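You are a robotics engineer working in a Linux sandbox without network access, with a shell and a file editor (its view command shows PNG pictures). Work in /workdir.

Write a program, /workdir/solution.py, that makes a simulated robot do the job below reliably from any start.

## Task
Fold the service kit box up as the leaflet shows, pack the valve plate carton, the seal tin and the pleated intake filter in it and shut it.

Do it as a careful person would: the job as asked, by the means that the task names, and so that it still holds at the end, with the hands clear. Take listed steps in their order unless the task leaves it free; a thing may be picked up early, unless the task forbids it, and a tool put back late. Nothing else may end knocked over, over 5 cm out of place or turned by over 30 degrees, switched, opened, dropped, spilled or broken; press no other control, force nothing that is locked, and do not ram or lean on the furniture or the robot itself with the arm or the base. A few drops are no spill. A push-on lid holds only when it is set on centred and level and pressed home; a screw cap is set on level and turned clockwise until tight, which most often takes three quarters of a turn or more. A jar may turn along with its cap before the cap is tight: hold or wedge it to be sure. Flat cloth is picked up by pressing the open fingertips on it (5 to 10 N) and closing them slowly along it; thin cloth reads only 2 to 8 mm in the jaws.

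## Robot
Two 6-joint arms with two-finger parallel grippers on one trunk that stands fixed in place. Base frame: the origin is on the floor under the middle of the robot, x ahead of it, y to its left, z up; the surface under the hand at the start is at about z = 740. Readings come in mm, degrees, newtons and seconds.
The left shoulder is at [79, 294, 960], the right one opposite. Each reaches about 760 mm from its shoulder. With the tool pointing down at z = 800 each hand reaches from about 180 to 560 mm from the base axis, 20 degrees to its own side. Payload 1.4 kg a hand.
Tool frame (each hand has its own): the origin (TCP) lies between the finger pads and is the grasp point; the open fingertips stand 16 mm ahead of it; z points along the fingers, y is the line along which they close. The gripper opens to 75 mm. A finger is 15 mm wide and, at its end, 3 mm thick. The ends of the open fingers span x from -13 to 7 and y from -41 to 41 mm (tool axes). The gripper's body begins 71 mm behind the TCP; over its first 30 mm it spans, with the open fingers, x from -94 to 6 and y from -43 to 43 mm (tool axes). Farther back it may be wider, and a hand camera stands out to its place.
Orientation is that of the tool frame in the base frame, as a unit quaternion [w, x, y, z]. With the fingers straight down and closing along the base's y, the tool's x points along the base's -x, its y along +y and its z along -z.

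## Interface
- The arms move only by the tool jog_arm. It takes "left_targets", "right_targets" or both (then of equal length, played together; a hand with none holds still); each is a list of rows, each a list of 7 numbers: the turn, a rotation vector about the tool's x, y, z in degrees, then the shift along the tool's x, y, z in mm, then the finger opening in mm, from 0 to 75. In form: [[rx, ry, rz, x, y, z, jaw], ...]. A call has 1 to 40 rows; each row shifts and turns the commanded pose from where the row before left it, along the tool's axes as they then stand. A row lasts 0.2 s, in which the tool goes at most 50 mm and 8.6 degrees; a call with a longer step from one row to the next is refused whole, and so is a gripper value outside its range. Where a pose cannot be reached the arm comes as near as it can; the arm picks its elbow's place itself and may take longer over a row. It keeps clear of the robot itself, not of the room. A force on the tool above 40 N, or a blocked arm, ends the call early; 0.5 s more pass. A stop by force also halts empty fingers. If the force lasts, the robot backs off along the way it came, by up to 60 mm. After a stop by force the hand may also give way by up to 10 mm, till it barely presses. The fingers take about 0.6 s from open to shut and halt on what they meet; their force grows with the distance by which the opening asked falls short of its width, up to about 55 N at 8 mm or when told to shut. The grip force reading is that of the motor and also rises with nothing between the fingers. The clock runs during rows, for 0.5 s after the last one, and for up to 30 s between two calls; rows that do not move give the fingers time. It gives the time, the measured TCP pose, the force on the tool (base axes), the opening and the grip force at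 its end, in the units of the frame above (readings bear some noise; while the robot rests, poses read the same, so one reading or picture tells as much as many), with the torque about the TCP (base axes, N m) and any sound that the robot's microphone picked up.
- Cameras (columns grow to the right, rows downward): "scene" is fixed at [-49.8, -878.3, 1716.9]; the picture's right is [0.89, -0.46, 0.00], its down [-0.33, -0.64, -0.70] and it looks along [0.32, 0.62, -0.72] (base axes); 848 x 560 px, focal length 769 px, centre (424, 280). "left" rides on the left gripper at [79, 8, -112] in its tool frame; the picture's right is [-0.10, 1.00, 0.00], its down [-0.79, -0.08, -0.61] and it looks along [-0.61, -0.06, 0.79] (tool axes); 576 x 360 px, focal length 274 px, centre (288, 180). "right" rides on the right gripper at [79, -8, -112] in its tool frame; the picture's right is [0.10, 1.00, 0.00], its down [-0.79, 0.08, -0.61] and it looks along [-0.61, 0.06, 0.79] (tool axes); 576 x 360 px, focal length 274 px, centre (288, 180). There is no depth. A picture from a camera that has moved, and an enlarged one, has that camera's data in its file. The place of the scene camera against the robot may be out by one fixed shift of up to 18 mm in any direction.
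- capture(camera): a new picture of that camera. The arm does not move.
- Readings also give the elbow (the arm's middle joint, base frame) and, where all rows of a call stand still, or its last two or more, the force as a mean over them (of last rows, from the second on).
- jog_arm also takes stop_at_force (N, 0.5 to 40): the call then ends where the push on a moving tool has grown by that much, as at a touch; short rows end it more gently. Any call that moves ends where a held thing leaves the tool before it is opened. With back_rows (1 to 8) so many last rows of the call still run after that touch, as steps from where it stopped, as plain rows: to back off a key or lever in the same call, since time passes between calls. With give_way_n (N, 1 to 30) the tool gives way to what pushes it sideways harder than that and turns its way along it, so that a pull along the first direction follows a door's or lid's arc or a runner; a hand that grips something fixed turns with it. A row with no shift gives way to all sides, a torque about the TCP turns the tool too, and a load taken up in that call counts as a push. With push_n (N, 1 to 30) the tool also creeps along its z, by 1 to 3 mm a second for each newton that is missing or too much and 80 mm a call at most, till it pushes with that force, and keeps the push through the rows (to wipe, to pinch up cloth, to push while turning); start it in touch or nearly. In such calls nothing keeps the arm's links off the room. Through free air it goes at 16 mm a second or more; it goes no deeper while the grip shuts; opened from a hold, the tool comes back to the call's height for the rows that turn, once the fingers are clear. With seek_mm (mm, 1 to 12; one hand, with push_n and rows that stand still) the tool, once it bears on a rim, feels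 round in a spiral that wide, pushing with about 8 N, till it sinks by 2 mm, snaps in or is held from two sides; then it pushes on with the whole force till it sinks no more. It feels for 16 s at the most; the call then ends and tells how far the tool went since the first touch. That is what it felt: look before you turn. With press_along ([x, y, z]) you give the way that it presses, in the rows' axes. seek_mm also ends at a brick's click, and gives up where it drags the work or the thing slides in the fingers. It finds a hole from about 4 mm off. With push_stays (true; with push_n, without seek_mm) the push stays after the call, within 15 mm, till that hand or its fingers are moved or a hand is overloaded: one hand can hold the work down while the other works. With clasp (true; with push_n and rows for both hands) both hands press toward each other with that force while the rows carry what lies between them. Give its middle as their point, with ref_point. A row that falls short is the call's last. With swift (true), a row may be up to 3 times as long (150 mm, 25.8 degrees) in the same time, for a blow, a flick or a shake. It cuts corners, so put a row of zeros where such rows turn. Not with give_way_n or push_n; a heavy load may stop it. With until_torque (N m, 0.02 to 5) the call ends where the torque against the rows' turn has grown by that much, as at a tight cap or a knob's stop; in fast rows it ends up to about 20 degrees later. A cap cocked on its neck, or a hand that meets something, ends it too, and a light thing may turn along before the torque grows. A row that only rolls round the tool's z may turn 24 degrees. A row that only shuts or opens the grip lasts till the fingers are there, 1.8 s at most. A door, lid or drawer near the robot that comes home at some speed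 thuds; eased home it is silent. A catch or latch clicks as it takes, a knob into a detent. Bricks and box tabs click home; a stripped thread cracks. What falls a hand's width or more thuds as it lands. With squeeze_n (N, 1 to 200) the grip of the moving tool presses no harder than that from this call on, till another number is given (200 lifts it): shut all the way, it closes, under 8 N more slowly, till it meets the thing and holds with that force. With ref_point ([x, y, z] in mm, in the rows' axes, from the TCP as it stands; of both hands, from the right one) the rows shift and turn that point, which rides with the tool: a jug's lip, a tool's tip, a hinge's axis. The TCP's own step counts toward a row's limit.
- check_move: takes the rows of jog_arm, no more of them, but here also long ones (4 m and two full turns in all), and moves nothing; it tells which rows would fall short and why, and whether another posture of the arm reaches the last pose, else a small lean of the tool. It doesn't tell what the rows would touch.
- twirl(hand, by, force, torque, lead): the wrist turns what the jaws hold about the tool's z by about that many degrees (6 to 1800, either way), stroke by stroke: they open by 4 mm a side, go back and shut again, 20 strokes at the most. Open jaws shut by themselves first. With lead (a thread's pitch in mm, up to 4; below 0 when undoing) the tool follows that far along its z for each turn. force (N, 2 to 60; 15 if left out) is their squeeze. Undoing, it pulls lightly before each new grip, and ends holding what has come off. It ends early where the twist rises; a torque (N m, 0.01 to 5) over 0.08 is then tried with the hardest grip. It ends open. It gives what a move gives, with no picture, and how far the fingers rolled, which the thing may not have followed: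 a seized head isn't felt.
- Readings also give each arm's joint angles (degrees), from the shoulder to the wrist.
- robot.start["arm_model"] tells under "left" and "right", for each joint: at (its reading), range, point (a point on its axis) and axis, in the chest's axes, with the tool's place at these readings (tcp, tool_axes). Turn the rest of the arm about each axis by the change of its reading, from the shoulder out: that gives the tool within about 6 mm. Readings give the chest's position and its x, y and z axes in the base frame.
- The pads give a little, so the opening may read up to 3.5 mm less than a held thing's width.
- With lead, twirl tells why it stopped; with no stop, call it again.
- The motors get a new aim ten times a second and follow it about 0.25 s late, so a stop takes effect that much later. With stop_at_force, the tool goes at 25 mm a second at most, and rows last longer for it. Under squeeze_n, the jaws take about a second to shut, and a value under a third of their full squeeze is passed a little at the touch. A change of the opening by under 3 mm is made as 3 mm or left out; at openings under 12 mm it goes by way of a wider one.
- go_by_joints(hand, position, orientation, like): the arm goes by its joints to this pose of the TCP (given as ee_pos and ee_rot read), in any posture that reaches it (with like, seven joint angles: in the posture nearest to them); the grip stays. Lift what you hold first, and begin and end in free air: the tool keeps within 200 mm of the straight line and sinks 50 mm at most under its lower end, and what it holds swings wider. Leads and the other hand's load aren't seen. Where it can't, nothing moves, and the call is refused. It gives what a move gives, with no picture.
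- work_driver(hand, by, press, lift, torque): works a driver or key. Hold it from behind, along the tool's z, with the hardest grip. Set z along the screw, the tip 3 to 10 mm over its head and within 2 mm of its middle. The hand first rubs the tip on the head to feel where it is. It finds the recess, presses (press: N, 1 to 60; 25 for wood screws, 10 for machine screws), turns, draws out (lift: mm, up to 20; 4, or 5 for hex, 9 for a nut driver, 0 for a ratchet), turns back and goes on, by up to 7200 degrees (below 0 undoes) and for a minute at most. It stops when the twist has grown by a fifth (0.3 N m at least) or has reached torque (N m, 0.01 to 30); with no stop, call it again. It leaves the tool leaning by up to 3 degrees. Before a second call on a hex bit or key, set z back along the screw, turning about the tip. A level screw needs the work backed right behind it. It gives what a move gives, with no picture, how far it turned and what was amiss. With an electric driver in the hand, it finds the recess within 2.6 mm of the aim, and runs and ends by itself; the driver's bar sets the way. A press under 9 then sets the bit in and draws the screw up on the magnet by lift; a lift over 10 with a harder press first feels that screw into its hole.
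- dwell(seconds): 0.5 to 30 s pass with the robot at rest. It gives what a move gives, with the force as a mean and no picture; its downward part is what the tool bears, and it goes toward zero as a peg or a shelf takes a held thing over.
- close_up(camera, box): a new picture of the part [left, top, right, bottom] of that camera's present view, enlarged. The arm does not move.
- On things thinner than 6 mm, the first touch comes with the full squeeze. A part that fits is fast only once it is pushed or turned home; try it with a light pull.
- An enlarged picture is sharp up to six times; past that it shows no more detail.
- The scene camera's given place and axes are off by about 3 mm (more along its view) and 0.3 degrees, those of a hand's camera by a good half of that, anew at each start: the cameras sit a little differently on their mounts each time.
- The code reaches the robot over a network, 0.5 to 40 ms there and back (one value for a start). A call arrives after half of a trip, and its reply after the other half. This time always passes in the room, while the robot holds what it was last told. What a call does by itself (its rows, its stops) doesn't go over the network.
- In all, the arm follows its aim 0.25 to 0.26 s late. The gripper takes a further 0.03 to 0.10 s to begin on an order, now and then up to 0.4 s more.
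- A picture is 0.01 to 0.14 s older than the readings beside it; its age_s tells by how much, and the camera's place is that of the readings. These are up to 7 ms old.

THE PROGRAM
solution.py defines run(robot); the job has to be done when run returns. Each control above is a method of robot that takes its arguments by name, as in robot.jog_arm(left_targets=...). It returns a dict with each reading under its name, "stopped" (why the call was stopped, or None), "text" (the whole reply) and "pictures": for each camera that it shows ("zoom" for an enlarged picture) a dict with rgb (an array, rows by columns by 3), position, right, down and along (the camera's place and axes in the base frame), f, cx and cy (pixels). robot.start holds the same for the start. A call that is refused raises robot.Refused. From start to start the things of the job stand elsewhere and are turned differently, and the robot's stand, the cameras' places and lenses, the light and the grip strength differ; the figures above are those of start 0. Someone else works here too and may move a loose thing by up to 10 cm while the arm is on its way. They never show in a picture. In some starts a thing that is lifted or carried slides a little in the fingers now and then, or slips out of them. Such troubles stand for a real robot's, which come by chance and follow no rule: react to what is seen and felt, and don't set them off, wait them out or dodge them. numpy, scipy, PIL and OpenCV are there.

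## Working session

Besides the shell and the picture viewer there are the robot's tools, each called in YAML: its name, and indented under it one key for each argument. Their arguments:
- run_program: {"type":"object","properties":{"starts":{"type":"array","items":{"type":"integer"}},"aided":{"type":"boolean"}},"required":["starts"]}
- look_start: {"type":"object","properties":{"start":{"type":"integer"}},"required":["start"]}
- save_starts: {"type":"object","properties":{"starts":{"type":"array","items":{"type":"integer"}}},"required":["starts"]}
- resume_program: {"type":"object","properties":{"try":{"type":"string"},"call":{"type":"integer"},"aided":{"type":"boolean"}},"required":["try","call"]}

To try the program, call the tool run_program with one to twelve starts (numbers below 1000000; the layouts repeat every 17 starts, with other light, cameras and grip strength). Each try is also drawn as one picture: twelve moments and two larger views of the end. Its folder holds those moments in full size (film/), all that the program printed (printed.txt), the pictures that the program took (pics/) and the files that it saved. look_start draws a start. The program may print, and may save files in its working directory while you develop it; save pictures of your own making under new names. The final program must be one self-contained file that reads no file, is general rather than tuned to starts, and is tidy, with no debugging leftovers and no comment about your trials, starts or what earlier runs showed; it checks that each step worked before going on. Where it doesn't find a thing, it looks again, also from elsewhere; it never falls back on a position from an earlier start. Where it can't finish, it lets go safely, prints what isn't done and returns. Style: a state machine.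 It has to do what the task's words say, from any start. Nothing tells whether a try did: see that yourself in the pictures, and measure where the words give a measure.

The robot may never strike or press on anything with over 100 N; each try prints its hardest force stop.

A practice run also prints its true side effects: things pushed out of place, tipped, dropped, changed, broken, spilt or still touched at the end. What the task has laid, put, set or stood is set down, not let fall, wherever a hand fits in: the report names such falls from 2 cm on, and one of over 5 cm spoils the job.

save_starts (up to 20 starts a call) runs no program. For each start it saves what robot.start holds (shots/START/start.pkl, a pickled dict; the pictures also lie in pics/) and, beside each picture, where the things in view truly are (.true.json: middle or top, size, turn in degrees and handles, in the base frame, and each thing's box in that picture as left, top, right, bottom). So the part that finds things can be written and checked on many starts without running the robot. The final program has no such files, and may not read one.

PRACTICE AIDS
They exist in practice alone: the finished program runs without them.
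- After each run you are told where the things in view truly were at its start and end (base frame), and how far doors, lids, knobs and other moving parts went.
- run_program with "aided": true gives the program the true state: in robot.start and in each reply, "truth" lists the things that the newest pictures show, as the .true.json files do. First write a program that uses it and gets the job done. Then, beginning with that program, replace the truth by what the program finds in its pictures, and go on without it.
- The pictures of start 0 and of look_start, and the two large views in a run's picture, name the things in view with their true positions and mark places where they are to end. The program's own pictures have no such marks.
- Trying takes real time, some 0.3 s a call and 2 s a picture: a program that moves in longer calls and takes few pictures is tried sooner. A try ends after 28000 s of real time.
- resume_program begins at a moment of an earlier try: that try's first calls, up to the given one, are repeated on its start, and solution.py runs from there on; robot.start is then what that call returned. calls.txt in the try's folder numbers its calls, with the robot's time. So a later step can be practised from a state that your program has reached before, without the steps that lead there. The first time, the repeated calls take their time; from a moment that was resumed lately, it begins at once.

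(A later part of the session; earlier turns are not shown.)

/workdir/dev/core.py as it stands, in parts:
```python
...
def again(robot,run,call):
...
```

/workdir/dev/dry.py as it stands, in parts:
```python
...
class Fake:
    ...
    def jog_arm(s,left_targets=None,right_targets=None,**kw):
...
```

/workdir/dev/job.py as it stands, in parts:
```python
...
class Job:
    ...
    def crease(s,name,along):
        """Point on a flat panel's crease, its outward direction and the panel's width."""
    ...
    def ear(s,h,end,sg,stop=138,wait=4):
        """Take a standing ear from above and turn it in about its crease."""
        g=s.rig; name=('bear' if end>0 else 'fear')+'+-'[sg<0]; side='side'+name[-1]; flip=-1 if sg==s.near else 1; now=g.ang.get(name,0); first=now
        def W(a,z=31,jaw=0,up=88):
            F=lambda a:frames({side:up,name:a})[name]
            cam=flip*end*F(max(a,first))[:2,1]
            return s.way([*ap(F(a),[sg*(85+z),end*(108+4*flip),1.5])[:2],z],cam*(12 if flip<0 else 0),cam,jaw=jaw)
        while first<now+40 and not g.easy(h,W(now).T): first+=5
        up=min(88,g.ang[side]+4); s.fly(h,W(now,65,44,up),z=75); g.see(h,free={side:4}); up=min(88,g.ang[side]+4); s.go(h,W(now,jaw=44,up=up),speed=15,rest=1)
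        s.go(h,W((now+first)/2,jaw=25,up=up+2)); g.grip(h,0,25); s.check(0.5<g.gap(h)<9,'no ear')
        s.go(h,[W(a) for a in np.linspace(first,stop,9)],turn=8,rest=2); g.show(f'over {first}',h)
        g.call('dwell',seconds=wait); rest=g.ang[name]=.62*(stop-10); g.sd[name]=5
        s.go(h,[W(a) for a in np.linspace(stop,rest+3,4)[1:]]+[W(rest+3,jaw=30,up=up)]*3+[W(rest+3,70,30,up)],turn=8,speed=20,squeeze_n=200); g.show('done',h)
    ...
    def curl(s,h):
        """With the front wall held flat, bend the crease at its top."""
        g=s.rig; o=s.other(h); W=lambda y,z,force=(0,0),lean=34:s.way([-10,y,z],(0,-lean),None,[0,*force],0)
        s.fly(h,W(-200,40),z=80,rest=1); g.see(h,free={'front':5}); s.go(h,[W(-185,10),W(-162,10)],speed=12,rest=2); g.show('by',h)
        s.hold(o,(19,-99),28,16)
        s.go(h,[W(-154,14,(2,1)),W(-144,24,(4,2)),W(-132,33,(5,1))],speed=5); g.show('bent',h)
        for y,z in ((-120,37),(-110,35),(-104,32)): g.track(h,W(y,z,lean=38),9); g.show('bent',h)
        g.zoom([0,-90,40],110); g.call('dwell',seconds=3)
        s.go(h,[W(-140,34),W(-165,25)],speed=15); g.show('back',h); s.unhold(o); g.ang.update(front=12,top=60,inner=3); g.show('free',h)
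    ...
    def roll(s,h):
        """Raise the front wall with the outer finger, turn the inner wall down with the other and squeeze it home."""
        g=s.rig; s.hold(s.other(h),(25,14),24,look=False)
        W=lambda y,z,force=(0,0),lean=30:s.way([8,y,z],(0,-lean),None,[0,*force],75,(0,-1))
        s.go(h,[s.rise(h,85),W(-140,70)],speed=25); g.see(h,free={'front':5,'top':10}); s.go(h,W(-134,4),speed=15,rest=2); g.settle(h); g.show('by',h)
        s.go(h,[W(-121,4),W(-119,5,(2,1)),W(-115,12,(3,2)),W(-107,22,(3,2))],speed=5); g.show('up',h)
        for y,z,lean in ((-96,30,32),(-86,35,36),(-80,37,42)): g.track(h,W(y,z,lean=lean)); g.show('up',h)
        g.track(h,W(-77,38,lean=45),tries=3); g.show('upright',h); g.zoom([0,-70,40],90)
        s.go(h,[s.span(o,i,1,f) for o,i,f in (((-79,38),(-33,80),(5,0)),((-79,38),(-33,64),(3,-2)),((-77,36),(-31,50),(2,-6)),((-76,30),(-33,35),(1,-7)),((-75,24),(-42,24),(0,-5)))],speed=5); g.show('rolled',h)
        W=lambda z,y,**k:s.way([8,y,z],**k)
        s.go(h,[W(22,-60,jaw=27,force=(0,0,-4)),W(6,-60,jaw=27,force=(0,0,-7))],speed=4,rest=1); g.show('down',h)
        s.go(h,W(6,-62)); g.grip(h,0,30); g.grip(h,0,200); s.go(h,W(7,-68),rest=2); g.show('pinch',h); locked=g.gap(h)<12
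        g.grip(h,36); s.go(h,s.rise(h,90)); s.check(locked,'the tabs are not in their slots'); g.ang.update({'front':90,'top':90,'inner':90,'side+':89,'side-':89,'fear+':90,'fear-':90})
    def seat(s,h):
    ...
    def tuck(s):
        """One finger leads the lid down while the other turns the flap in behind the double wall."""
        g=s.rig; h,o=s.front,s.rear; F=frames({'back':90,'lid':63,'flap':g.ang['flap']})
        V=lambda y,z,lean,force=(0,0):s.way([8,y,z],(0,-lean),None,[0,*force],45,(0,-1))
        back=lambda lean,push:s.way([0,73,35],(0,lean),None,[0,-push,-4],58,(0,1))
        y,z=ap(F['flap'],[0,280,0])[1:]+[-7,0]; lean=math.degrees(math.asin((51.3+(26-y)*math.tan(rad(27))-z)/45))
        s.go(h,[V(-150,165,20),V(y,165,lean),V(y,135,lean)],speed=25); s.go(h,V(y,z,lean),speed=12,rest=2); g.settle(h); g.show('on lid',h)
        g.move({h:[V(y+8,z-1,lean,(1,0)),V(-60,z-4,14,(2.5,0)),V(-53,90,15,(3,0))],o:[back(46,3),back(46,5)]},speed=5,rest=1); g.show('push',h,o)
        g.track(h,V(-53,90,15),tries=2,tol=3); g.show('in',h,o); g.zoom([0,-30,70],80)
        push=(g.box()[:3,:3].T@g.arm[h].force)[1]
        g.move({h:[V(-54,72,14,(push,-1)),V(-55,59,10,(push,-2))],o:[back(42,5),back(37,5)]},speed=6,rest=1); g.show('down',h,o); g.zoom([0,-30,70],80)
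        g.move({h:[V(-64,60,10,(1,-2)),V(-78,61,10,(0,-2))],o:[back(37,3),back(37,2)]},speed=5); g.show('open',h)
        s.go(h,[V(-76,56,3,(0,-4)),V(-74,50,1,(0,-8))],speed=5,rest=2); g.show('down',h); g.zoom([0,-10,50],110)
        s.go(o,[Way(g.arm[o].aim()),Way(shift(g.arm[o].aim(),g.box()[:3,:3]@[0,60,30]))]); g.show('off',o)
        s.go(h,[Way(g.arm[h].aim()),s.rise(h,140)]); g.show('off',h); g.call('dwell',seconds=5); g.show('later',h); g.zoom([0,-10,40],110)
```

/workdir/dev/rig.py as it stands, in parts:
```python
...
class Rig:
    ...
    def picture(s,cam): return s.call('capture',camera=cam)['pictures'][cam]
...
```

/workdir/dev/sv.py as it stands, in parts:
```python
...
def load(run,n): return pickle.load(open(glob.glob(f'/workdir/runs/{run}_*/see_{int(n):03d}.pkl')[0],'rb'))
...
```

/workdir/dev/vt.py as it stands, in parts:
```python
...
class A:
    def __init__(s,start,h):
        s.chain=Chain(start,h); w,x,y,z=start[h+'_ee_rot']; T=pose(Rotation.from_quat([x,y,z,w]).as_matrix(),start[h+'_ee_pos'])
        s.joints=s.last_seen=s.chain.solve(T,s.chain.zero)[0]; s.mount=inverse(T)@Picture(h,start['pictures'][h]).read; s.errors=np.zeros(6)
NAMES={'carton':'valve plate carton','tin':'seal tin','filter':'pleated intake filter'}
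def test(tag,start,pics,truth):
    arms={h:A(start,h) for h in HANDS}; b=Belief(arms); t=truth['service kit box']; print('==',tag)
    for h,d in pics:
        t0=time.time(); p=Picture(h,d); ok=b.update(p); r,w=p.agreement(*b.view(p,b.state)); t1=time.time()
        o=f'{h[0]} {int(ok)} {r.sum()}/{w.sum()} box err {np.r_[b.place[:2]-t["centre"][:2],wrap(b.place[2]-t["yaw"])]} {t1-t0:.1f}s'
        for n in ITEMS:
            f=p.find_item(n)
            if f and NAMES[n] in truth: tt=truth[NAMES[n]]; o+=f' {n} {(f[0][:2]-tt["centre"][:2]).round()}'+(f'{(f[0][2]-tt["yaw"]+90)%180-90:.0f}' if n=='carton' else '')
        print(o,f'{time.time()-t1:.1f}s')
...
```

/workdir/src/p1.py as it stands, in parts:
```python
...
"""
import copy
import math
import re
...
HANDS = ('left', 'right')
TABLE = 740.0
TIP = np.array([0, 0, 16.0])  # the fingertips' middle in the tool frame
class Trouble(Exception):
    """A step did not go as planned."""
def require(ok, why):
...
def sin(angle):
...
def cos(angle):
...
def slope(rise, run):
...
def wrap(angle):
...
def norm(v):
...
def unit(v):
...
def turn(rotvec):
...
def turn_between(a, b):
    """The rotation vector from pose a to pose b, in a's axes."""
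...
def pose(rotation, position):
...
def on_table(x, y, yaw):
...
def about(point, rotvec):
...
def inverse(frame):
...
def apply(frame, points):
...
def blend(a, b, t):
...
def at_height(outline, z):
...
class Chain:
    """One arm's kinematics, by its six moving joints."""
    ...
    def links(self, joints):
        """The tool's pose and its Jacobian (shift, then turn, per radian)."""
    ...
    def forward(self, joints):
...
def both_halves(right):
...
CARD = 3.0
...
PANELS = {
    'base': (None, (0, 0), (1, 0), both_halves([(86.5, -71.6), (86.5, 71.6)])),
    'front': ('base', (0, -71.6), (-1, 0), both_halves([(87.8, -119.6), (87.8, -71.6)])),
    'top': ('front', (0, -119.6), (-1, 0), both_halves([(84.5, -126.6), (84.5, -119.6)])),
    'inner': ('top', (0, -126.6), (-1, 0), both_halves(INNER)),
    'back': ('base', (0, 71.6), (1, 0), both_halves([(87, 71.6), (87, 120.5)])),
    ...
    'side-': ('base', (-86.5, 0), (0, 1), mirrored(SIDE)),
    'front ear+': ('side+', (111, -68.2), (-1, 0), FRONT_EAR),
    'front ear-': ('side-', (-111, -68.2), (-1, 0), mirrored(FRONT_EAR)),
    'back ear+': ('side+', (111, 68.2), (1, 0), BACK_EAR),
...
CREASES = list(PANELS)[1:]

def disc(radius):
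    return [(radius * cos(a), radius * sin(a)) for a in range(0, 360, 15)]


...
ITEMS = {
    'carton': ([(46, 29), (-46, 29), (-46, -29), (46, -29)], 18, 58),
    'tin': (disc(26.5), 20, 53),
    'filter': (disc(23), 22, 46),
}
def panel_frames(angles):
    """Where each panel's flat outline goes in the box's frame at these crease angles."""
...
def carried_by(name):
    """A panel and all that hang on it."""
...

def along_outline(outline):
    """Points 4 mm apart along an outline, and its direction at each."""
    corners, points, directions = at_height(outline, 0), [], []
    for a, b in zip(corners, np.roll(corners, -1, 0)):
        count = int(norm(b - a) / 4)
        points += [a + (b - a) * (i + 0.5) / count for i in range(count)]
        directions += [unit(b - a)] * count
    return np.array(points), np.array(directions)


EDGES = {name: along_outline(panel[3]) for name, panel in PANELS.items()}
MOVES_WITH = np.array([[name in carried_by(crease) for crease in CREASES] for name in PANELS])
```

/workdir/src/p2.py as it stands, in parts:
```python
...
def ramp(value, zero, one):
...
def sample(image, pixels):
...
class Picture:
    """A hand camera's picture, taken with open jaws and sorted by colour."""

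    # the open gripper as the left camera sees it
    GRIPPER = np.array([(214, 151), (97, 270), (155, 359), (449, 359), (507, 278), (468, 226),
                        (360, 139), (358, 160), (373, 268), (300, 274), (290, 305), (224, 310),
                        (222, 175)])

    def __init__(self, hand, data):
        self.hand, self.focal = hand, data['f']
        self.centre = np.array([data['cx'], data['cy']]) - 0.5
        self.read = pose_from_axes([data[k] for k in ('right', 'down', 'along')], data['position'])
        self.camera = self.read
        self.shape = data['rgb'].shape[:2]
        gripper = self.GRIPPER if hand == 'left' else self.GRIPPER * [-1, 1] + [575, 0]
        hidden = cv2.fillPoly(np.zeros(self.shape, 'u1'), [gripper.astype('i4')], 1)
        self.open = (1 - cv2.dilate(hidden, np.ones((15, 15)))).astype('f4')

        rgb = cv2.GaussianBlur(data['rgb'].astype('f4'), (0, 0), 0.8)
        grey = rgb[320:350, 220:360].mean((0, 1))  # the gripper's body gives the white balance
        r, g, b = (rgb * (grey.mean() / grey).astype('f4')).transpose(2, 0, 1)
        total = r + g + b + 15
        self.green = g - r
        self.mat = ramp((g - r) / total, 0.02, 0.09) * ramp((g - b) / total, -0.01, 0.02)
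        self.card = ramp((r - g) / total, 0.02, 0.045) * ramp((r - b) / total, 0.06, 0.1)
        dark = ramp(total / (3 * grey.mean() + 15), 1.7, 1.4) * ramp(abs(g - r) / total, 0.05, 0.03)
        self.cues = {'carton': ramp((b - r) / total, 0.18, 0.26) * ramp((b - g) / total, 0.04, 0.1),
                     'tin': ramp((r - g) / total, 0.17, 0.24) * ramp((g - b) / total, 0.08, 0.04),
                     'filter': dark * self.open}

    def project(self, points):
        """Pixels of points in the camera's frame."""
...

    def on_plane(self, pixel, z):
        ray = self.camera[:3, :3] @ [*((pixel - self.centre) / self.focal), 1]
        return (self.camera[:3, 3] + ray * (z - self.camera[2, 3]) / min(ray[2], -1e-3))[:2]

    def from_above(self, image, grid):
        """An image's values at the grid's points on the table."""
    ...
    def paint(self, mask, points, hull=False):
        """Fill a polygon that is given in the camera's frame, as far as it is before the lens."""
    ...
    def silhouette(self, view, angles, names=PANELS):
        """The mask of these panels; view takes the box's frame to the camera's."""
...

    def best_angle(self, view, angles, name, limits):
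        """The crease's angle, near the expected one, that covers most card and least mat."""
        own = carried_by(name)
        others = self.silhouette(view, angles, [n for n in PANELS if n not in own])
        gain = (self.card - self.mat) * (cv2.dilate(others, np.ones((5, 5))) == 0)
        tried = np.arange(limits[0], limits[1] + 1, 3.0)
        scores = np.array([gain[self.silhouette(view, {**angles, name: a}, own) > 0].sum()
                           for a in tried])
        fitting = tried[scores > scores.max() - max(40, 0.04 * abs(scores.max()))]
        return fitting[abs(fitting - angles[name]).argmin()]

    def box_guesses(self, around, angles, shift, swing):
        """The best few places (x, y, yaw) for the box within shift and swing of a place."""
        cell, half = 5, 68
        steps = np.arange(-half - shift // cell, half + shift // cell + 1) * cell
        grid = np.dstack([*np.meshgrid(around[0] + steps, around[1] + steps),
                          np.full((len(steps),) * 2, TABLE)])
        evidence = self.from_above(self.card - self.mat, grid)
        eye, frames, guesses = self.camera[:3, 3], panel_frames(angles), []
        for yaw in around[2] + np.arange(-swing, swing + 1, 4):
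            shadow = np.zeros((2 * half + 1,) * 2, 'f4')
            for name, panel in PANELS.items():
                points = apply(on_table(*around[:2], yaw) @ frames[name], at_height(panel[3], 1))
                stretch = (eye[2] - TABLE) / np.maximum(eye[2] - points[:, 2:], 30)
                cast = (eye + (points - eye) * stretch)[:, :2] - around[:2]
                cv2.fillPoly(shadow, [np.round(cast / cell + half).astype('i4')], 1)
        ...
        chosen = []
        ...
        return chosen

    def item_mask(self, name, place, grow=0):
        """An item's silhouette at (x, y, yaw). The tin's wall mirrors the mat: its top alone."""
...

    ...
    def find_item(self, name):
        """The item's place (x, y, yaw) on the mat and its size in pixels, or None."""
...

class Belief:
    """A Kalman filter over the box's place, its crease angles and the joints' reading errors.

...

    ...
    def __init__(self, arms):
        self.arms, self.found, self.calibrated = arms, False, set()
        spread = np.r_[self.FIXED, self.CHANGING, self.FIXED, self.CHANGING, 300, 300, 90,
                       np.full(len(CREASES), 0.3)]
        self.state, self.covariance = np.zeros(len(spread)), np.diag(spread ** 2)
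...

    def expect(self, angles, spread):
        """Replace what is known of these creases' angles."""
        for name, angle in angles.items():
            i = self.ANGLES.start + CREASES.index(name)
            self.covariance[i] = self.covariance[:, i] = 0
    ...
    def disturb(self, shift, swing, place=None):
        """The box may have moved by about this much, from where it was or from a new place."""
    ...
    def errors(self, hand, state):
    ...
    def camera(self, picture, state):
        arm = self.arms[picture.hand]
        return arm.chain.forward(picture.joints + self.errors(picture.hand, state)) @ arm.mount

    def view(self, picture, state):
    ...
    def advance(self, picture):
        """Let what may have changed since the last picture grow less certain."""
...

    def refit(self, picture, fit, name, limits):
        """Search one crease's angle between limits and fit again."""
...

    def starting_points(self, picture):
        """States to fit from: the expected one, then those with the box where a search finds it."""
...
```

View /workdir/v/a.png

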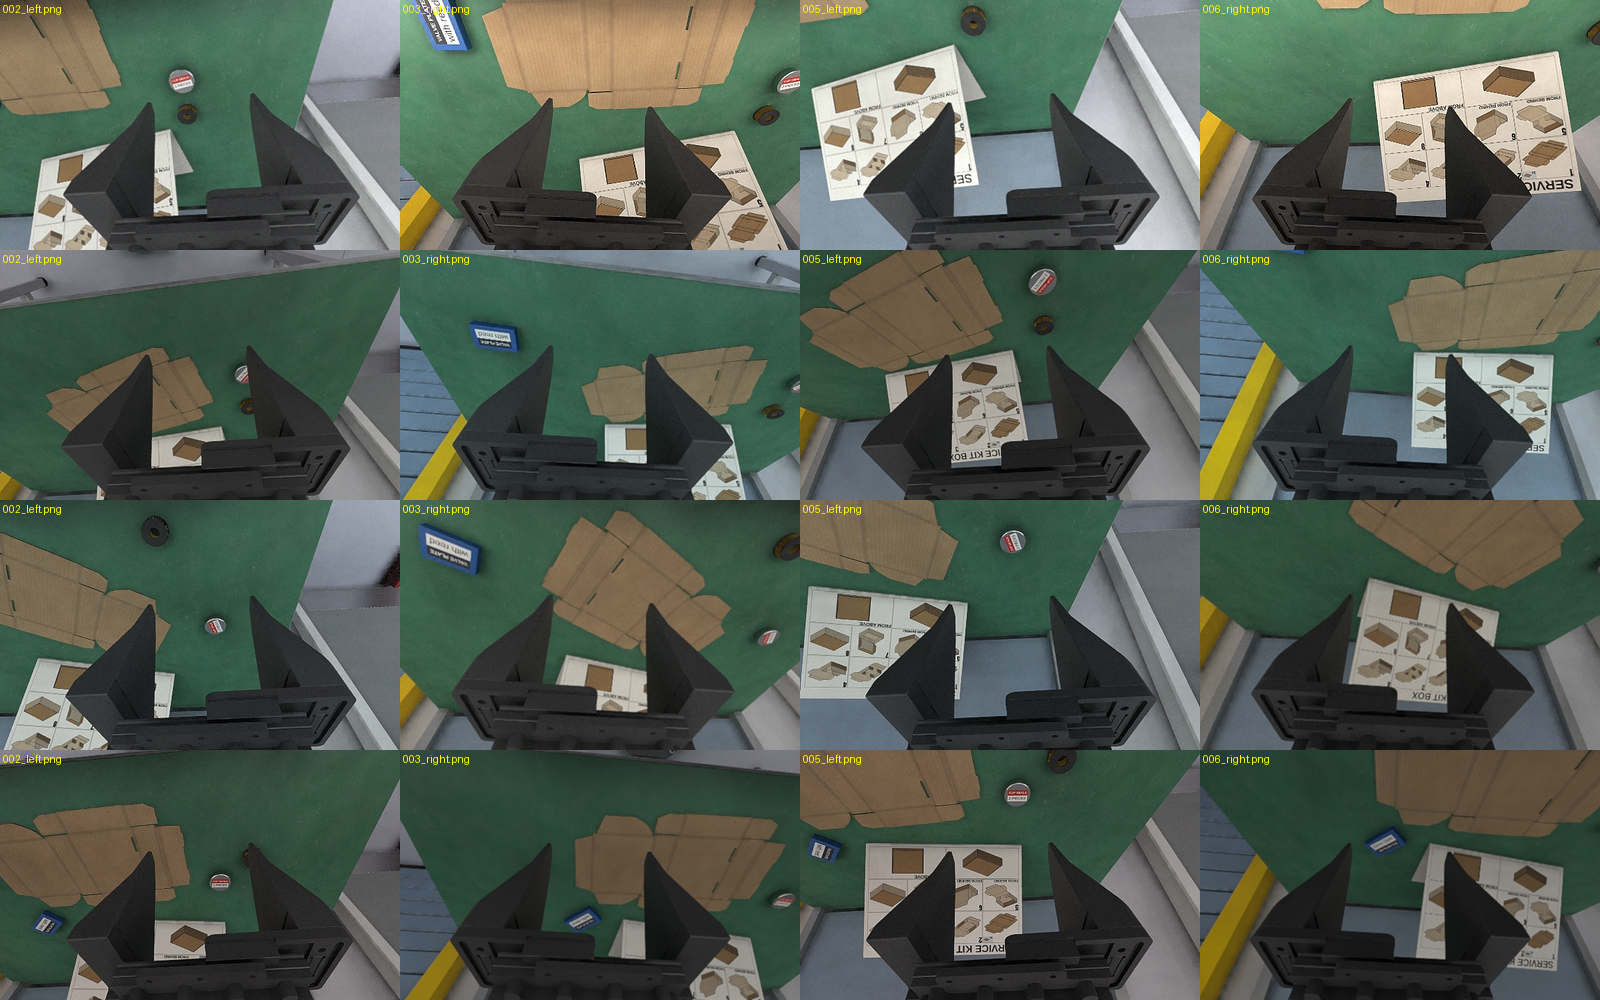

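```bash
cd /workdir; python - <<'E'
import re
s=open('src/p2.py').read()
s=s.replace("""                        (222, 175)])

""","""                        (222, 175)])
    # the outline of one open finger's end in the tool frame
    FINGER = np.array([(-12.5, 37.5, 8.5), (-4, 37.5, 16.8), (5.6, 37.5, 15.6), (5.5, 40.5, 16.1),
                       (5.5, 45, -8.8)])
    SHIFTS = np.dstack(np.meshgrid(*[np.arange(-12, 12.1, 0.25)] * 2)).reshape(-1, 2)

""")
s=s.replace("self.green = g - r\n","self.light, self.green = g, g - r\n")
s=s.replace('''    def on_plane(self''','''    def finger_match(self, corners, side):
        """For each shift, how well a finger's outline (camera frame) lies on a dark to light edge."""
        points, directions = along_outline(self.project(corners), 1.5)
        normals = side * directions[:, 1::-1] * [1, -1]
        pixels = points[:, :2] + self.SHIFTS[:, None]
        step = sample(self.light, pixels + normals) - sample(self.light, pixels - normals)
        return np.clip(step, -20, 20).mean(1)

    def on_plane(self''')
s=s.replace('''class Belief:''','''def true_mount(mount, pictures):
    """Correct the camera's place on the hand by where its pictures show the fingertips."""
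    equations, shifts = [], []
    for side in (1, -1):
        corners = apply(inverse(mount), Picture.FINGER * [1, side, 1])
        match = sum(picture.finger_match(corners, side) for picture in pictures)
        x, y, z = corners.mean(0)
        equations += list(np.array([[1, 0, -x / z], [0, 1, -y / z]]) * pictures[0].focal / z)
        shifts += list(Picture.SHIFTS[match.argmax()])
    return mount @ pose(np.eye(3), -np.linalg.lstsq(equations, shifts, rcond=None)[0])


class Belief:''')
s=s.replace("self.errors(picture.hand, state)) @ arm.mount","self.errors(picture.hand, state)) @ arm.lens")
open('src/p2.py','w').write(s)
s=open('src/p1.py').read()
s=s.replace('''def along_outline(outline):
    """Points 4 mm apart along an outline, and its direction at each."""
    corners, points, directions = at_height(outline, 0), [], []
    for a, b in zip(corners, np.roll(corners, -1, 0)):
        count = int(norm(b - a) / 4)
''','''def along_outline(outline, spacing):
    """Evenly spaced points along an outline, and its direction at each."""
    corners, points, directions = at_height(outline, 0), [], []
    for a, b in zip(corners, corners[1:]):
        count = int(norm(b - a) / spacing)
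''').replace("{name: along_outline(panel[3]) for","{name: along_outline(panel[3] + panel[3][:1], 4) for")
open('src/p1.py','w').write(s)
s=open('dev/vt.py').read()
s=s.replace("s.errors=np.zeros(6)","s.errors=np.zeros(6); s.lens=s.mount")
s=s.replace("print('==',tag)","print('==',tag)\n    for h in HANDS: arms[h].lens=true_mount(arms[h].mount,[Picture(h,d) for g,d in pics if g==h])")
open('dev/vt.py','w').write(s)
E
python - <<'E'
import sys; sys.path.insert(0,'/workdir/dev')
from vt import *
D=[]
for st in range(17):
    s=pickle.load(open(f'/workdir/shots/{st}/start.pkl','rb')); r=[]
    for h in HANDS:
        a=A(s,h); r+=list((inverse(a.mount)@true_mount(a.mount,[Picture(h,s['pictures'][h])]))[:3,3])
    D.append(r)
D=np.array(D); print(D.mean(0),D.std(0),abs(D).max(0))
from PIL import Image
s=pickle.load(open(f'/workdir/shots/6/start.pkl','rb'))
for h in HANDS:
    a=A(s,h); P=[]
    for f in sorted(glob.glob(f'/workdir/runs/073_start6/pics/*_{h}.png'))[:40:4]:
        d=dict(s['pictures'][h]); d['rgb']=np.array(Image.open(f).convert('RGB')); p=Picture(h,d)
        m=true_mount(a.mount,[p]); print(h,(m@inverse(a.mount))[:3,3]+[0,0,3],end=' '); P.append(p)
    print()
E
```

```text
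[-0.3  0.3  0.  -0.1  0.3 -0.3] [1.2 1.2 1.7 1.1 1.3 2.2] [2.5 3.  4.1 2.5 2.9 5. ]
left [ 0.8 -1.4  1.6] 
right [ 1.  -2.7 -0.2] 
```

```bash
cd /workdir; cat > src/p3.py <<'E'


# ---------------------------------------------------------------- motion

def opposite(hand):
    return HANDS[1 - HANDS.index(hand)]


class Way:
    """A way point: the tool's pose, the point of it that works, its push and the jaws' opening."""

    def __init__(self, tool, point=TIP, push=(0, 0, 0), jaw=None):
        self.tool, self.jaw = tool, jaw
        self.point, self.push = np.array(point, float), np.array(push, float)

    @property
    def spot(self):
        return apply(self.tool, self.point)

    def moved(self, motion):
        return Way(motion @ self.tool, self.point, self.push, self.jaw)

    def raised(self, height):
        return self.moved(pose(np.eye(3), [0, 0, height]))


class Arm:
    """One soft arm: what it reads, what it was told and what it takes to get it somewhere."""

    STIFFNESS = np.array([80, 80, 80, 10, 10, 10])  # N m per radian
    GIVE = 0.6  # mm per N that the readings run ahead of a loaded fingertip
    WRIST = np.array([-44, 0, -170])
    BULK = np.array([(*WRIST, 60), (79, 0, -112, 30), (-44, 75, -86, 15), (-44, -75, -86, 15)])

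    def __init__(self, start, hand):
        self.hand, self.chain = hand, Chain(start, hand)
        self.read(start)
        self.told(self.reading, 75)
        self.halt()
        self.last_seen, self.errors, self.point = self.joints, np.zeros(6), TIP
        self.mount = self.lens = inverse(self.reading) @ Picture(hand, start['pictures'][hand]).read
        self.sense = np.zeros(6)  # which way each joint moved last
        self.friction = np.array([[0.25, 1.3, 0.3, 0.4, 0.55, 0.6], [0.25, 1.2, 1.1, 0.4, 0.55, 0.6]])

    def read(self, reply):
        w, x, y, z = reply[f'{self.hand}_ee_rot']
        self.reading = pose(Rotation.from_quat([x, y, z, w]).as_matrix(), reply[f'{self.hand}_ee_pos'])
        joints = np.array(reply[f'{self.hand}_joint angles'])[Chain.MOVING]
        self.joints, self.gap = self.chain.solve(self.reading, joints)[0], reply[f'{self.hand}_finger_gap']

    def told(self, tool, jaw):
        self.command, self.jaw = tool, jaw
        self.sent = self.chain.solve(tool, self.joints)[0]

    def halt(self):
        self.wanted, self.push = self.joints, np.zeros(3)

    def tool(self, joints):
        return self.chain.forward(joints + self.errors)

    def way(self, push=(0, 0, 0), jaw=None):
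        """The way point that the arm is aiming at, with another push or opening."""
        return Way(self.tool(self.wanted), self.point, push, jaw)

    @property
    def spot(self):
        """Where the working point truly is."""
        return apply(self.tool(self.joints), self.point) - self.GIVE * self.push

    def solve(self, tool, near=None):
        if near is None:
            x, y, _ = tool[:3, 3] - self.chain.points[0]
            near = np.array([slope(y, x), 35, 75, 60, 90, 0])
        return self.chain.solve(tool, near, self.errors)

    def reach(self, tool, near=None):
        joints, miss = self.solve(tool, near)
        require(miss < 8, f'the {self.hand} hand cannot reach {tool[:3, 3].round()}')
        return joints

    def ease(self, *ways):
        """The least room, roughly in degrees, to a joint's limit, full stretch or the stand."""
        room = [25]
        for way in ways:
            joints, miss = self.solve(way.tool)
            x, y, z = apply(way.tool, self.BULK[:, :3]).T
            clear = np.linalg.norm(np.maximum([x - 158, abs(y) - 436, abs(z - 848) - 23], 0), axis=0)
            room += [*(joints - self.chain.low - miss), *(self.chain.high - joints - miss),
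                     joints[2] - 25 - miss, *(clear - self.BULK[:, 3]) / 2]
        return min(room)

    def jacobian(self, joints, point):
        tool, jacobian = self.chain.links(joints + self.errors)
        return jacobian[:3] + np.cross(jacobian[3:].T, tool[:3, :3] @ point).T

    def order(self, joints, point, push):
        """The command that brings the joints there against their friction, and exerts the push."""
        self.sense = np.clip(self.sense + 5 * (joints - self.wanted), -1, 1)
        self.wanted, self.point, self.push = joints, point, push
        load = np.degrees(push @ self.jacobian(joints, point) / 1000 / self.STIFFNESS)
        drag = (self.friction[0] * (self.sense + 1) + self.friction[1] * (self.sense - 1)) / 2
        return self.chain.forward(np.clip(joints + load + drag, self.chain.low + 0.5,
                                          self.chain.high - 0.5))

    def learn_friction(self, before):
        """After a free move: how far each joint that moved has stayed behind its command."""
        lag, went = self.sent - self.joints, self.joints - before
        for i, most in enumerate([1.2, 2.2, 2.2, 1.2, 1.2, 1.2]):
            if abs(went[i]) > 0.3 and self.sense[i] == np.sign(went[i]) and abs(lag[i]) < most:
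                side = int(went[i] < 0)
                self.friction[side, i] += 0.4 * (lag[i] * self.sense[i] - self.friction[side, i])


class Rig:
    """Moves both arms through way points."""

    def __init__(self, robot):
        self.robot = robot
        self.arms = {hand: Arm(robot.start, hand) for hand in HANDS}

    def call(self, name, **arguments):
        try:
            reply = getattr(self.robot, name)(**arguments)
        except self.robot.Refused as refusal:
            raise Trouble(str(refusal))
        if 'left_ee_pos' in reply:
            for arm in self.arms.values():
                arm.read(reply)
        return reply

    def picture(self, hand):
        return Picture(hand, self.call('capture', camera=hand)['pictures'][hand])

    def wait(self, seconds):
        self.call('dwell', seconds=seconds)

    def move(self, plan, speed=25, swing=6, rest=0, **options):
        """Go through each hand's way points, by at most speed mm and swing degrees a row."""
        arms = {hand: self.arms[hand] for hand in plan}
        last = {hand: arm.way(arm.push, arm.jaw) for hand, arm in arms.items()}
        joints, path = {hand: arm.wanted for hand, arm in arms.items()}, []
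        for i in range(max(map(len, plan.values()))):
            ways = {hand: copy.copy(ways[min(i, len(ways) - 1)]) for hand, ways in plan.items()}
            count = 1
            for hand, way in ways.items():
                way.jaw = last[hand].jaw if way.jaw is None else way.jaw
                count = max(count, norm((way.tool - last[hand].tool)[:3, 3]) / speed,
                            norm(turn_between(last[hand].tool, way.tool)) / swing,
                            norm(way.push - last[hand].push) / 5)
            for t in np.linspace(0, 1, math.ceil(count - 1e-6) + 1)[1:]:
                path.append({})
                for hand, way in ways.items():
                    was = last[hand]
                    joints[hand] = arms[hand].reach(blend(was.tool, way.tool, t), joints[hand])
                    jaw = was.jaw + t * (way.jaw - was.jaw) if was.jaw and way.jaw else way.jaw
                    path[-1][hand] = joints[hand], way.point, was.push + t * (way.push - was.push), jaw
            last = ways
        goals = [{hand: (arms[hand].order(*aim), jaw) for hand, (*aim, jaw) in step.items()}
                 for step in path]
        self.play(goals + goals[-1:] * rest, rest > 1, **options)

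    def grip(self, hand, jaw, squeeze=200):
        self.play([{hand: (self.arms[hand].command, jaw)}], squeeze_n=squeeze)
        return self.arms[hand].gap

    def settle(self, hand):
        """Nudge the joints that friction holds short of their aims."""
        arm = self.arms[hand]
        for _ in range(3):
            if norm(arm.spot - arm.way().spot) < 1.5:
                return
            error = arm.wanted - arm.joints
            sense, off = np.sign(error), abs(error) > [0.08, 0.08, 0.08, 0.15, 0.15, 0.4]
            friction = np.where(error > 0, *arm.friction)
            stuck = (arm.sent - arm.joints) * sense > friction - 0.2
            aims = np.where(stuck, arm.sent + np.clip(error, -1, 1), arm.wanted + sense * friction)
            arm.sense = np.where(off, sense, arm.sense)
            self.play([{hand: (arm.chain.forward(np.where(off, aims, arm.sent)), arm.jaw)}] * 2, True)

    def track(self, hand, way, most=12, tries=1, tolerance=2):
        """Go to a way point under an unknown load: what the tool falls short by adds to its push."""
        arm = self.arms[hand]
        for i in range(tries):
            miss, jacobian = arm.way().spot - arm.spot, arm.jacobian(arm.wanted, arm.point)
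            if i and norm(miss) < tolerance:
                return
            push = arm.push + 0.7 * np.linalg.solve(jacobian / arm.STIFFNESS @ jacobian.T / 1000, miss)
            push *= min(1, most / (norm(push) + 1e-6))
            self.move({hand: [Way(way.tool, way.point, push, way.jaw)]}, speed=6, swing=5)

    def rows(self, goals):
        """The goals, with more in between where a step would be too long for one row."""
        rows, last = [], {hand: (self.arms[hand].command, None) for hand in goals[0]}
        for goal in goals:
            count = max(max(norm((tool - last[hand][0])[:3, 3]) / 49,
                            norm(turn_between(last[hand][0], tool)) / 8.5, 1)
                        for hand, (tool, _) in goal.items())
            rows += [{hand: (blend(last[hand][0], tool, t), jaw) for hand, (tool, jaw) in goal.items()}
                     for t in np.linspace(0, 1, math.ceil(count) + 1)[1:]]
            last = goal
        return rows

    def jog(self, rows, **options):
        """One call of jog_arm. Returns how many rows were done, and why the next one was not."""
        for hand in rows[0]:
            tools = [self.arms[hand].command] + [row[hand][0] for row in rows]
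            options[f'{hand}_targets'] = [
                np.r_[turn_between(a, b), (inverse(a) @ b)[:3, 3], np.clip(row[hand][1], 0, 75)].tolist()
                for a, b, row in zip(tools, tools[1:], rows)]
        reply = self.call('jog_arm', **options)
        short = re.search(r'\w+ hand out of reach.*', reply['text'])
        stop = reply['stopped'] or short and short[0]
        at = re.search(r'row (\d+)', stop or '')
        row = min(int(at[1]), len(rows)) if at else len(rows)
        for hand, (tool, jaw) in rows[row - 1].items():
            arm = self.arms[hand]
            reset = reply['stopped'] or f'{hand} hand out of reach' in reply['text']
            arm.told(arm.reading if reset else tool, jaw)
        return row - bool(stop), stop

    def play(self, goals, learn=False, **options):
        """Command the goals, each {hand: (pose, opening)}, and go on after harmless stops."""
        before, stops = {hand: self.arms[hand].joints for hand in goals[0]}, 0
        while goals:
            rows = self.rows(goals)
            done, stop = self.jog(rows[:40], **options)
            goals, stops = rows[done:], stops + bool(stop)
            if stop and (stops > 3 or not self.remedy(stop, list(before))):
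                for hand in before:
                    self.arms[hand].halt()
                raise Trouble(stop)
        for hand, joints in before.items():
            if learn and not self.arms[hand].push.any():
                self.arms[hand].learn_friction(joints)

    def remedy(self, stop, hands):
        """Whether the rows can go on: open fingers only brushed the box, or room has been made."""
        if 'held thing left' in stop:
            return self.arms[re.search('left|right', stop)[0]].jaw > 20
        if 'other arm' not in stop or len(hands) > 1:
            return False
        arm, other = self.arms[hands[0]], self.arms[opposite(hands[0])]
        away = apply(other.reading, Arm.WRIST) - apply(arm.reading, Arm.WRIST)
        way, lean = other.way(other.push), 6 * unit(np.cross([0, 0, 1], away))
        self.move({other.hand: [way.moved(about(way.spot, lean))]}, swing=3)
        return True
E
grep -h "left the tool\|Refused" runs/*/printed.txt | head -3 | cut -c1-250; grep -h "click" runs/053*/printed.txt | head -3 | cut -c1-200; grep -v '^TEXT' runs/071_start6/printed.txt | cut -c1-150 | sed -n 1,48p
```

```text
['Refused', 'start']
TEXT 624 ['stopped in row 2 (right hand): the held thing left the tool; the commanded pose is now the measured one']
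TROUBLE stopped in row 2 (right hand): the held thing left the tool; the commanded pose is now the measured one
TEXT 233 ['heard: click, click']
by #412 r[ -1 293  15] e[-1  0  1] ff[0 0 0] g36 | 373 31 741 180.0 front=89 top=84 inner=95 flap=40 side+=89 side-=89 fear+=90 fear-=90 bear+=77 bear
 |66/70/1.0 |90/102/1.0 #415 r[ -2 250  28] e[-2 -5 -1] ff[ 0 -6  1] g36 | 373 31 741 180.0 flap=102
held #416 r[ -2 249  29] e[-2 -6  0] ff[ 0 -6  1] g36 | 373 31 741 180.0 
by #423 r[ 97 212  28] e[0 0 0] ff[0 0 0] g36 | 373 31 741 180.0 flap=54
 |110/111/1.0 |134/139/1.0 |155/159/1.0 |167/172/1.0 #428 r[ 55 211   8] e[-2 -1  0] ff[ 0  0 -5] g36 | 373 31 741 180.0 wing+=172
held #429 r[ 55 211   8] e[-2 -1  0] ff[ 0  0 -5] g36 | 373 31 741 180.0 
by #436 r[-127  213    6] e[ 1  1 -1] ff[0 0 0] g36 | 373 31 741 180.0 wing+=100
 |59/65/1.0 |83/84/1.0 #439 r[-83 213  22] e[ 7  1 -8] ff[6 0 0] g36 | 373 31 741 180.0 wing-=84
held #440 r[-83 213  22] e[ 7  1 -8] ff[6 0 0] g36 | 373 31 741 180.0 
by #447 r[-120  213   15] e[-1  1 -1] ff[0 0 0] g36 | 373 31 741 180.0 wing-=43
 |76/78/1.0 |94/98/1.0 |100/104/1.2 |112/118/1.0 |112/119/1.2 |118/126/1.4 |121/131/1.6 |130/146/1.4 |136/151/1.6 |142/160/1.8 |145/166/1.8 |151/169/1
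held #461 r[-61 214   8] e[-3  2 -4] ff[ 2  0 -8] g36 | 373 30 741 180.0 wing-=172
there #472 l[  2 -72  18] e[ 2 -4 -7] ff[0 0 0] g9 | 390 -26 743 180.0 wing-=100
left #474 l[  0 -62  73] e[-2 -1 -6] ff[0 0 0] g75 | 389 -26 741 -180.0 
over 72.66561305163373 #487 r[-66  36  29] e[ 3  7 -2] ff[0 0 0] g3 | 390 -35 741 -180.0 top=94 inner=85 bear-=151
done #489 r[-52  69  71] e[-6  3  1] ff[0 0 0] g30 | 390 -35 741 -180.0 bear-=89
over 77.3 #496 r[73 36 30] e[ 0  0 -1] ff[0 0 0] g2 | 390 -35 741 -180.0 side+=90 bear+=155
done #498 r[47 65 73] e[-6 -1  3] ff[0 0 0] g30 | 390 -35 741 -180.0 bear+=91
tipped #510 r[  1 124  -7] e[ 1 12 -7] ff[ 0  1 -5] g9 | 391 -43 752 -180.0 back=6
tipped #511 r[  4 123  -6] e[ 4 21 -6] ff[ 0  2 -6] g9 | 388 -59 769 -180.0 back=15 lid=4
tipped #512 r[  4 122 -10] e[  4  25 -10] ff[ 0  2 -8] g9 | 388 -74 780 180.0 back=33 lid=0
tipped #513 r[  5 116  -8] e[ 5 22 -8] ff[ 0  3 -9] g9 | 388 -87 795 180.0 back=48
tipped #514 r[  5 111  -5] e[ 5 17 -5] ff[ 0  3 -9] g9 | 391 -104 809 179.0 inner=87 back=66
down #517 r[ -3 194 -11] e[ -3  -3 -11] ff[ 0  0 -2] g9 | 393 -27 743 -179.0 top=91 inner=89 back=27
left #519 r[  1 -66  76] e[-3 -1 -2] ff[0 0 0] g75 | 392 -28 741 -179.0 
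pin #529 l[  1 -65  47] e[ 1 -1 -6] ff[  0   3 -18] g0 | 392 -28 741 -179.0 
behind #531 r[  4 295  16] e[ 4  5 -2] ff[0 0 0] g57 | 392 -28 741 -179.0 
in #532 r[-1 69 39] e[-1 -3  3] ff[ 0 -6 -1] g57 | 392 -28 744 -179.0 back=90 lid=41 bear-=90
roll #533 r[-1 72 31] e[-1 -1 -4] ff[ 0 -3 -4] g57 | 392 -28 741 -179.0 lid=58
unpinned #534 r[ 0 72 32] e[ 0 -1 -3] ff[ 0 -3 -4] g57 | 392 -27 741 -179.0 
over #535 l[  9 -21 168] e[ 1  1 -2] ff[0 0 0] g75 | 392 -26 741 -179.0 
on lid #537 l[ 11 -23  94] e[ 3 -1 -2] ff[ 0  0 -1] g75 | 392 -26 741 -179.0 lid=64
near #538 l[  7 -67 101] e[-1 -1  2] ff[0 0 0] g42 | 394 -23 741 -179.0 flap=59
push #539 l[ 15 -56  81] e[ 7  2 -9] ff[ 0  5 -2] g33 | 390 -27 742 -179.0 back=86 lid=77 flap=74 bear+=89
in #541 l[ 13 -51  85] e[ 5  1 -3] ff[-1  4  1] g30 | 391 -27 743 -179.0 flap=81
in #543 l[ 12 -53  78] e[4 3 5] ff[-1  4  1] g30 | 391 -28 741 -180.0 
in #544 l[ 11 -54  75] e[ 3  5 18] ff[-2  5  0] g29 | 392 -28 741 -180.0 
open #546 l[  5 -25  66] e[-3  5  0] ff[ 0  0 -1] g65 | 394 -28 741 179.0 back=90 lid=80 flap=54
down #547 l[  6 -28  53] e[-2  2  2] ff[ 0  0 -8] g65 | 394 -28 741 179.0 lid=88 flap=19
off #549 r[ -4 115  82] e[-4  2 -4] ff[0 0 0] g57 | 394 -28 741 179.0 flap=15
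off #550 l[  4 -59 134] e[-4  4 -6] ff[0 0 0] g65 | 394 -27 741 179.0 back=81 lid=61 flap=35
later #551 l[  8 -62 135] e[ 0  1 -5] ff[0 0 0] g65 | 394 -27 741 179.0 
```

```bash
cd /workdir; cat > src/p4.py <<'E'


# ---------------------------------------------------------------- basic moves at the bench

class Bench:
    """What is known of the things on the table, and the basic moves among them."""

    # where a hand surveys from: x, y to its own side, lean
    OUTLOOKS = [(255, 230, 0), (360, 230, 12), (270, 410, -10), (400, 400, 12), (290, 200, -18)]
    GRID = np.dstack([*np.meshgrid(np.arange(150, 700, 10), np.arange(-700, 701, 10)),
                      np.full((141, 55), TABLE)])

    def __init__(self, robot):
        self.rig = Rig(robot)
        self.arms = self.rig.arms
        self.belief = Belief(self.arms)
        self.items, self.packed = {}, set()
        self.bare = np.zeros(self.GRID.shape[:2], bool)  # where the mat has been seen
        self.doing = dict.fromkeys(HANDS)  # 'parked', or how that hand holds the card down
        self.near = 1  # the sign of the box's x that faces the robot
        self.front, self.rear = HANDS  # the hands on the side of the front wall and of the lid

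    def own_side(self, hand):
        return 1 if hand == self.rear else -1

    def way(self, spot, lean=(0, 0), camera=None, push=(0, 0, 0), jaw=None, finger=None, gap=None,
            frame=None):
        """A way point in the box's frame, or in another.

        The hand's top leans toward +x and +y by lean, and its camera stands toward camera, else
        toward the robot. At spot is the fingertip on the side of finger, else the middle of both.
        """
        frame = self.belief.box if frame is None else frame
        z = -unit([*np.tan(np.radians(lean)), 1])
        y = unit(np.cross(z, [*((self.near, 0) if camera is None else camera), 0]))
        axes, point = np.column_stack([np.cross(y, z), y, z]), TIP
        if finger is not None:
            point = TIP + [0, np.sign(y[:2] @ finger) * (jaw if gap is None else gap) / 2, 0]
        return Way(frame @ pose(axes, spot - axes @ point), point, frame[:3, :3] @ push, jaw)

    def upright(self, x, y, z, lean=0):
        return self.way([x, y, z], (-lean, 0), (-1, 0), jaw=75, frame=on_table(0, 0, 0))

    def go(self, hand, *ways, **options):
        self.doing[hand] = None
        self.rig.move({hand: ways}, **options)

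    def card_points(self):
        frames = panel_frames(self.belief.angles)
        return np.vstack([apply(self.belief.box @ frames[name], EDGES[name][0]) for name in PANELS])

    def cleared(self, way, card):
        """The way point, raised until both fingertips are well clear of the box and the items."""
        tips = apply(way.tool, [TIP + [0, 37, 0], TIP - [0, 37, 0]])
        away = np.linalg.norm(card[:, :2] - tips.mean(0)[:2], axis=1)
        height = max(TABLE + 45, (card[:, 2] + 22 - np.maximum(away - 80, 0)).max())
        return way.raised(max(0, height - tips[:, 2].min()))

    def fly(self, hand, way, rest=2, speed=40):
        """Up, across by the joints and down to a way point."""
        arm, card = self.arms[hand], self.card_points()
        first, last = arm.wanted, arm.reach(way.tool)
        between = np.linspace(first, last, 2 + int(abs(last - first).max() / 9))[1:]
        path = [self.cleared(Way(arm.tool(joints), jaw=way.jaw), card) for joints in between]
        unload = [arm.way()] if arm.push.any() else []
        self.go(hand, *unload, self.cleared(arm.way(), card), *path, way, speed=speed, swing=8.4,
                rest=rest)

    def park(self, hand):
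        if self.doing[hand] != 'parked':
            self.fly(hand, self.upright(290, 380 if hand == 'left' else -380, 170), rest=0)
            self.doing[hand] = 'parked'

    def look(self, hand):
        """Bring the belief up to date; if the box is not recognised, look from higher up."""
        if not self.belief.update(self.rig.picture(hand)):
            way = self.arms[hand].way()
            self.go(hand, way.raised(90), rest=2)
            require(self.belief.update(self.rig.picture(hand)), 'the box is not to be seen')

    def hover(self, hand, way):
        """Fly to a way point by the box and look, till the hand is there by what it sees."""
        for _ in range(3):
            box = self.belief.box
            self.fly(hand, way)
            self.look(hand)
            way = way.moved(self.belief.box @ inverse(box))
            require(norm((self.belief.box - box)[:3, 3]) < 35, 'the box has moved')
            if norm(way.spot - self.arms[hand].spot) < 12:
                return
        raise Trouble(f'the {hand} hand does not get to the box')

    def holding_way(self, hand, hold, z, force=0):
        (x, y, lean), side = hold, self.own_side(hand)
        return self.way([x, y, z], (0, side * lean), push=(0, -side * force * lean / 140, -force), jaw=0)

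    def hold(self, hand, hold, force=20):
        """Hold the card down with shut fingers; hold is x, y and their lean to the hand's side."""
        if self.doing[hand] != hold:
            self.hover(hand, self.holding_way(hand, hold, 75))
            self.go(hand, self.holding_way(hand, hold, 14), speed=20, rest=1)
            self.go(hand, *[self.holding_way(hand, hold, 3, f) for f in (0, 6)], speed=4, rest=1)
            self.go(hand, self.holding_way(hand, hold, 3, force))
            self.doing[hand] = hold

    def approach(self, hand, way, hold=None):
        """Bring a hand to a way point, with the other holding the card down, or else parked."""
        other = opposite(hand)
        if hold is None or self.doing[other] != hold:
            self.park(other)
            if hold:
                self.fly(hand, way, rest=0)
                self.hold(other, hold)
        self.hover(hand, way)

    def survey(self):
        """Look over the table with both hands till the box and all loose items are found."""
        first = not self.belief.found
        pictures = [Picture(hand, self.rig.robot.start['pictures'][hand]) for hand in HANDS * first]
        for hand in HANDS * (not first):
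            self.park(hand)
        self.items, seen, looked = {}, set(), []
        for i, (x, y, lean) in enumerate(self.OUTLOOKS):
            self.doing = dict.fromkeys(HANDS)
            self.rig.move({'left': [self.upright(x, y, 250, lean)],
                           'right': [self.upright(x, -y, 250, lean)]}, speed=45, swing=8, rest=2)
            pictures += [self.rig.picture(hand) for hand in HANDS]
            if i == 0:
                continue
            for arm in self.arms.values() if first and i == 1 else ():
                arm.lens = true_mount(arm.mount, [p for p in pictures if p.hand == arm.hand])
            seen |= {picture.hand for picture in pictures if self.belief.update(picture)}
            looked, pictures = looked + pictures, []
            if len(seen) == 2 and self.find_items(looked):
                break
        require(len(seen) == 2, 'the box is not to be seen')
        if first and cos(self.belief.place[2]) > 0:
            self.near, self.front, self.rear = -1, 'right', 'left'

    def find_items(self, pictures):
        """Note where the mat is bare and where the loose items lie. Returns whether all were seen."""
        sightings = {name: [] for name in ITEMS if name not in self.packed}
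        for picture in pictures:
            picture.camera = self.belief.camera(picture, self.belief.state)
            self.bare |= picture.from_above(picture.mat, self.GRID) > 0.5
            for name, seen in sightings.items():
                seen += picture.sightings(name)
        self.items = {name: max(seen, key=lambda sighting: sighting[1])[0]
                      for name, seen in sightings.items() if seen}
        return len(self.items) == len(sightings)


class Station:
    """Way points across the crease of a side, a wing or the flap: r outward from it, z upward."""

    def __init__(self, bench, hand, name, along, lean=0):
        _, point, axis, outline = PANELS[name]
        self.bench, self.out = bench, np.array([-axis[1], axis[0]])
        self.origin = point * abs(self.out) + along * np.abs(axis)
        self.width = ((outline - self.origin) @ self.out).max()
        self.camera = np.array([bench.near, 0] if name == 'flap' else [0, bench.own_side(hand)])
        self.lean = lean * self.camera

    def way(self, r, z, tilt, finger, jaw, push=(0, 0), gap=None):
        """The hand's top tilts outward; finger is 1 for the outer tip, -1 the inner, 0 between."""
        return self.bench.way([*(self.origin + r * self.out), z], self.lean + tilt * self.out,
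                              self.camera, [*(push[0] * self.out), push[1]], jaw, finger * self.out, gap)
E
cat > src/p5.py <<'E'


# ---------------------------------------------------------------- the job

class Job(Bench):
    """The state machine: each state does one step, and the next is chosen by what is then known."""

    # the room that folding takes, in the box's frame
    ROOM = both_halves([(100, -215), (150, -135), (150, 250), (70, 315)])
    SLOTS = {'carton': (33, 2), 'tin': (-36, 30), 'filter': (-36, -28)}  # x toward the robot
    FLAT = 8  # a panel under this angle leaves no room for a fingertip
    # kind: where along its crease, the hand's lean, tilt and opening, bend so far, enough at rest
    FOLDS = {'side': (42, 15, 6, 75, 128, 73), 'wing': (212, 24, 6, 36, 165, 92),
             'flap': (0, 0, 18, 36, 90, 45)}

    def __init__(self, robot):
        super().__init__(robot)
        self.home = None  # the place where both hands reach all of the box
        self.seated = False
        self.put_back = None  # sets down what a hand has lifted

    def next_state(self):
        """The next step and its arguments, or None when all is done."""
        if self.home is None:
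            return self.find,
        angle = self.belief.angles
        locked = angle['front'] > 80 and angle['inner'] > 70
        if locked and self.seated and angle['back'] > 17:
            for name in ITEMS:
                if name not in self.packed:
                    return (self.pack, name) if name in self.items else (self.find,)
            return None if angle['back'] > 82 and angle['lid'] > 84 else (self.shut,)
        for name, place in self.items.items():
            if self.clearance(name, place) < 0:
                return self.move_aside, name
        low = [name for name in ('side+', 'side-') if angle[name] < self.FOLDS['side'][-1]]
        if len(low) < 2 and not self.at_home():
            return self.drag, *self.easiest_drag({'side+', 'side-'} - set(low))
        if low:
            name, hand = self.easiest_side(low)
            return self.pry if angle[name] < self.FLAT else self.fold, name, hand
        for end, enough in (('back', 82), ('front', 70)):
            for sign in (-self.near, self.near):
                if angle[signed(f'{end} ear', sign)] < enough:
                    return self.turn_ear, end, sign
        if not locked:
            return self.roll if angle['top'] > 35 else self.curl if angle['front'] > 10 else self.rock,
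        if not self.seated:
            return self.seat,
        names = signed('wing', self.near), signed('wing', -self.near), 'flap'
        for name in names:
            if angle[name] < self.FLAT:
                return self.pry, name, self.rear
        for name in names:
            if angle[name] < self.FOLDS[name[:4]][-1]:
                return self.fold, name, self.rear
        return self.tip,

    def run(self):
        tries = collections.Counter()
        while state := self.next_state():
            step, *arguments = state
            tries[state] += 1
            if tries[state] > 7:
                print('Not done: no success with', step.__name__, *arguments, '-', self.left_to_do())
                break
            try:
                step(*arguments)
            except Trouble as trouble:
                print(step.__name__, *arguments, 'failed:', trouble)
                self.recover()
        self.withdraw()

    def left_to_do(self):
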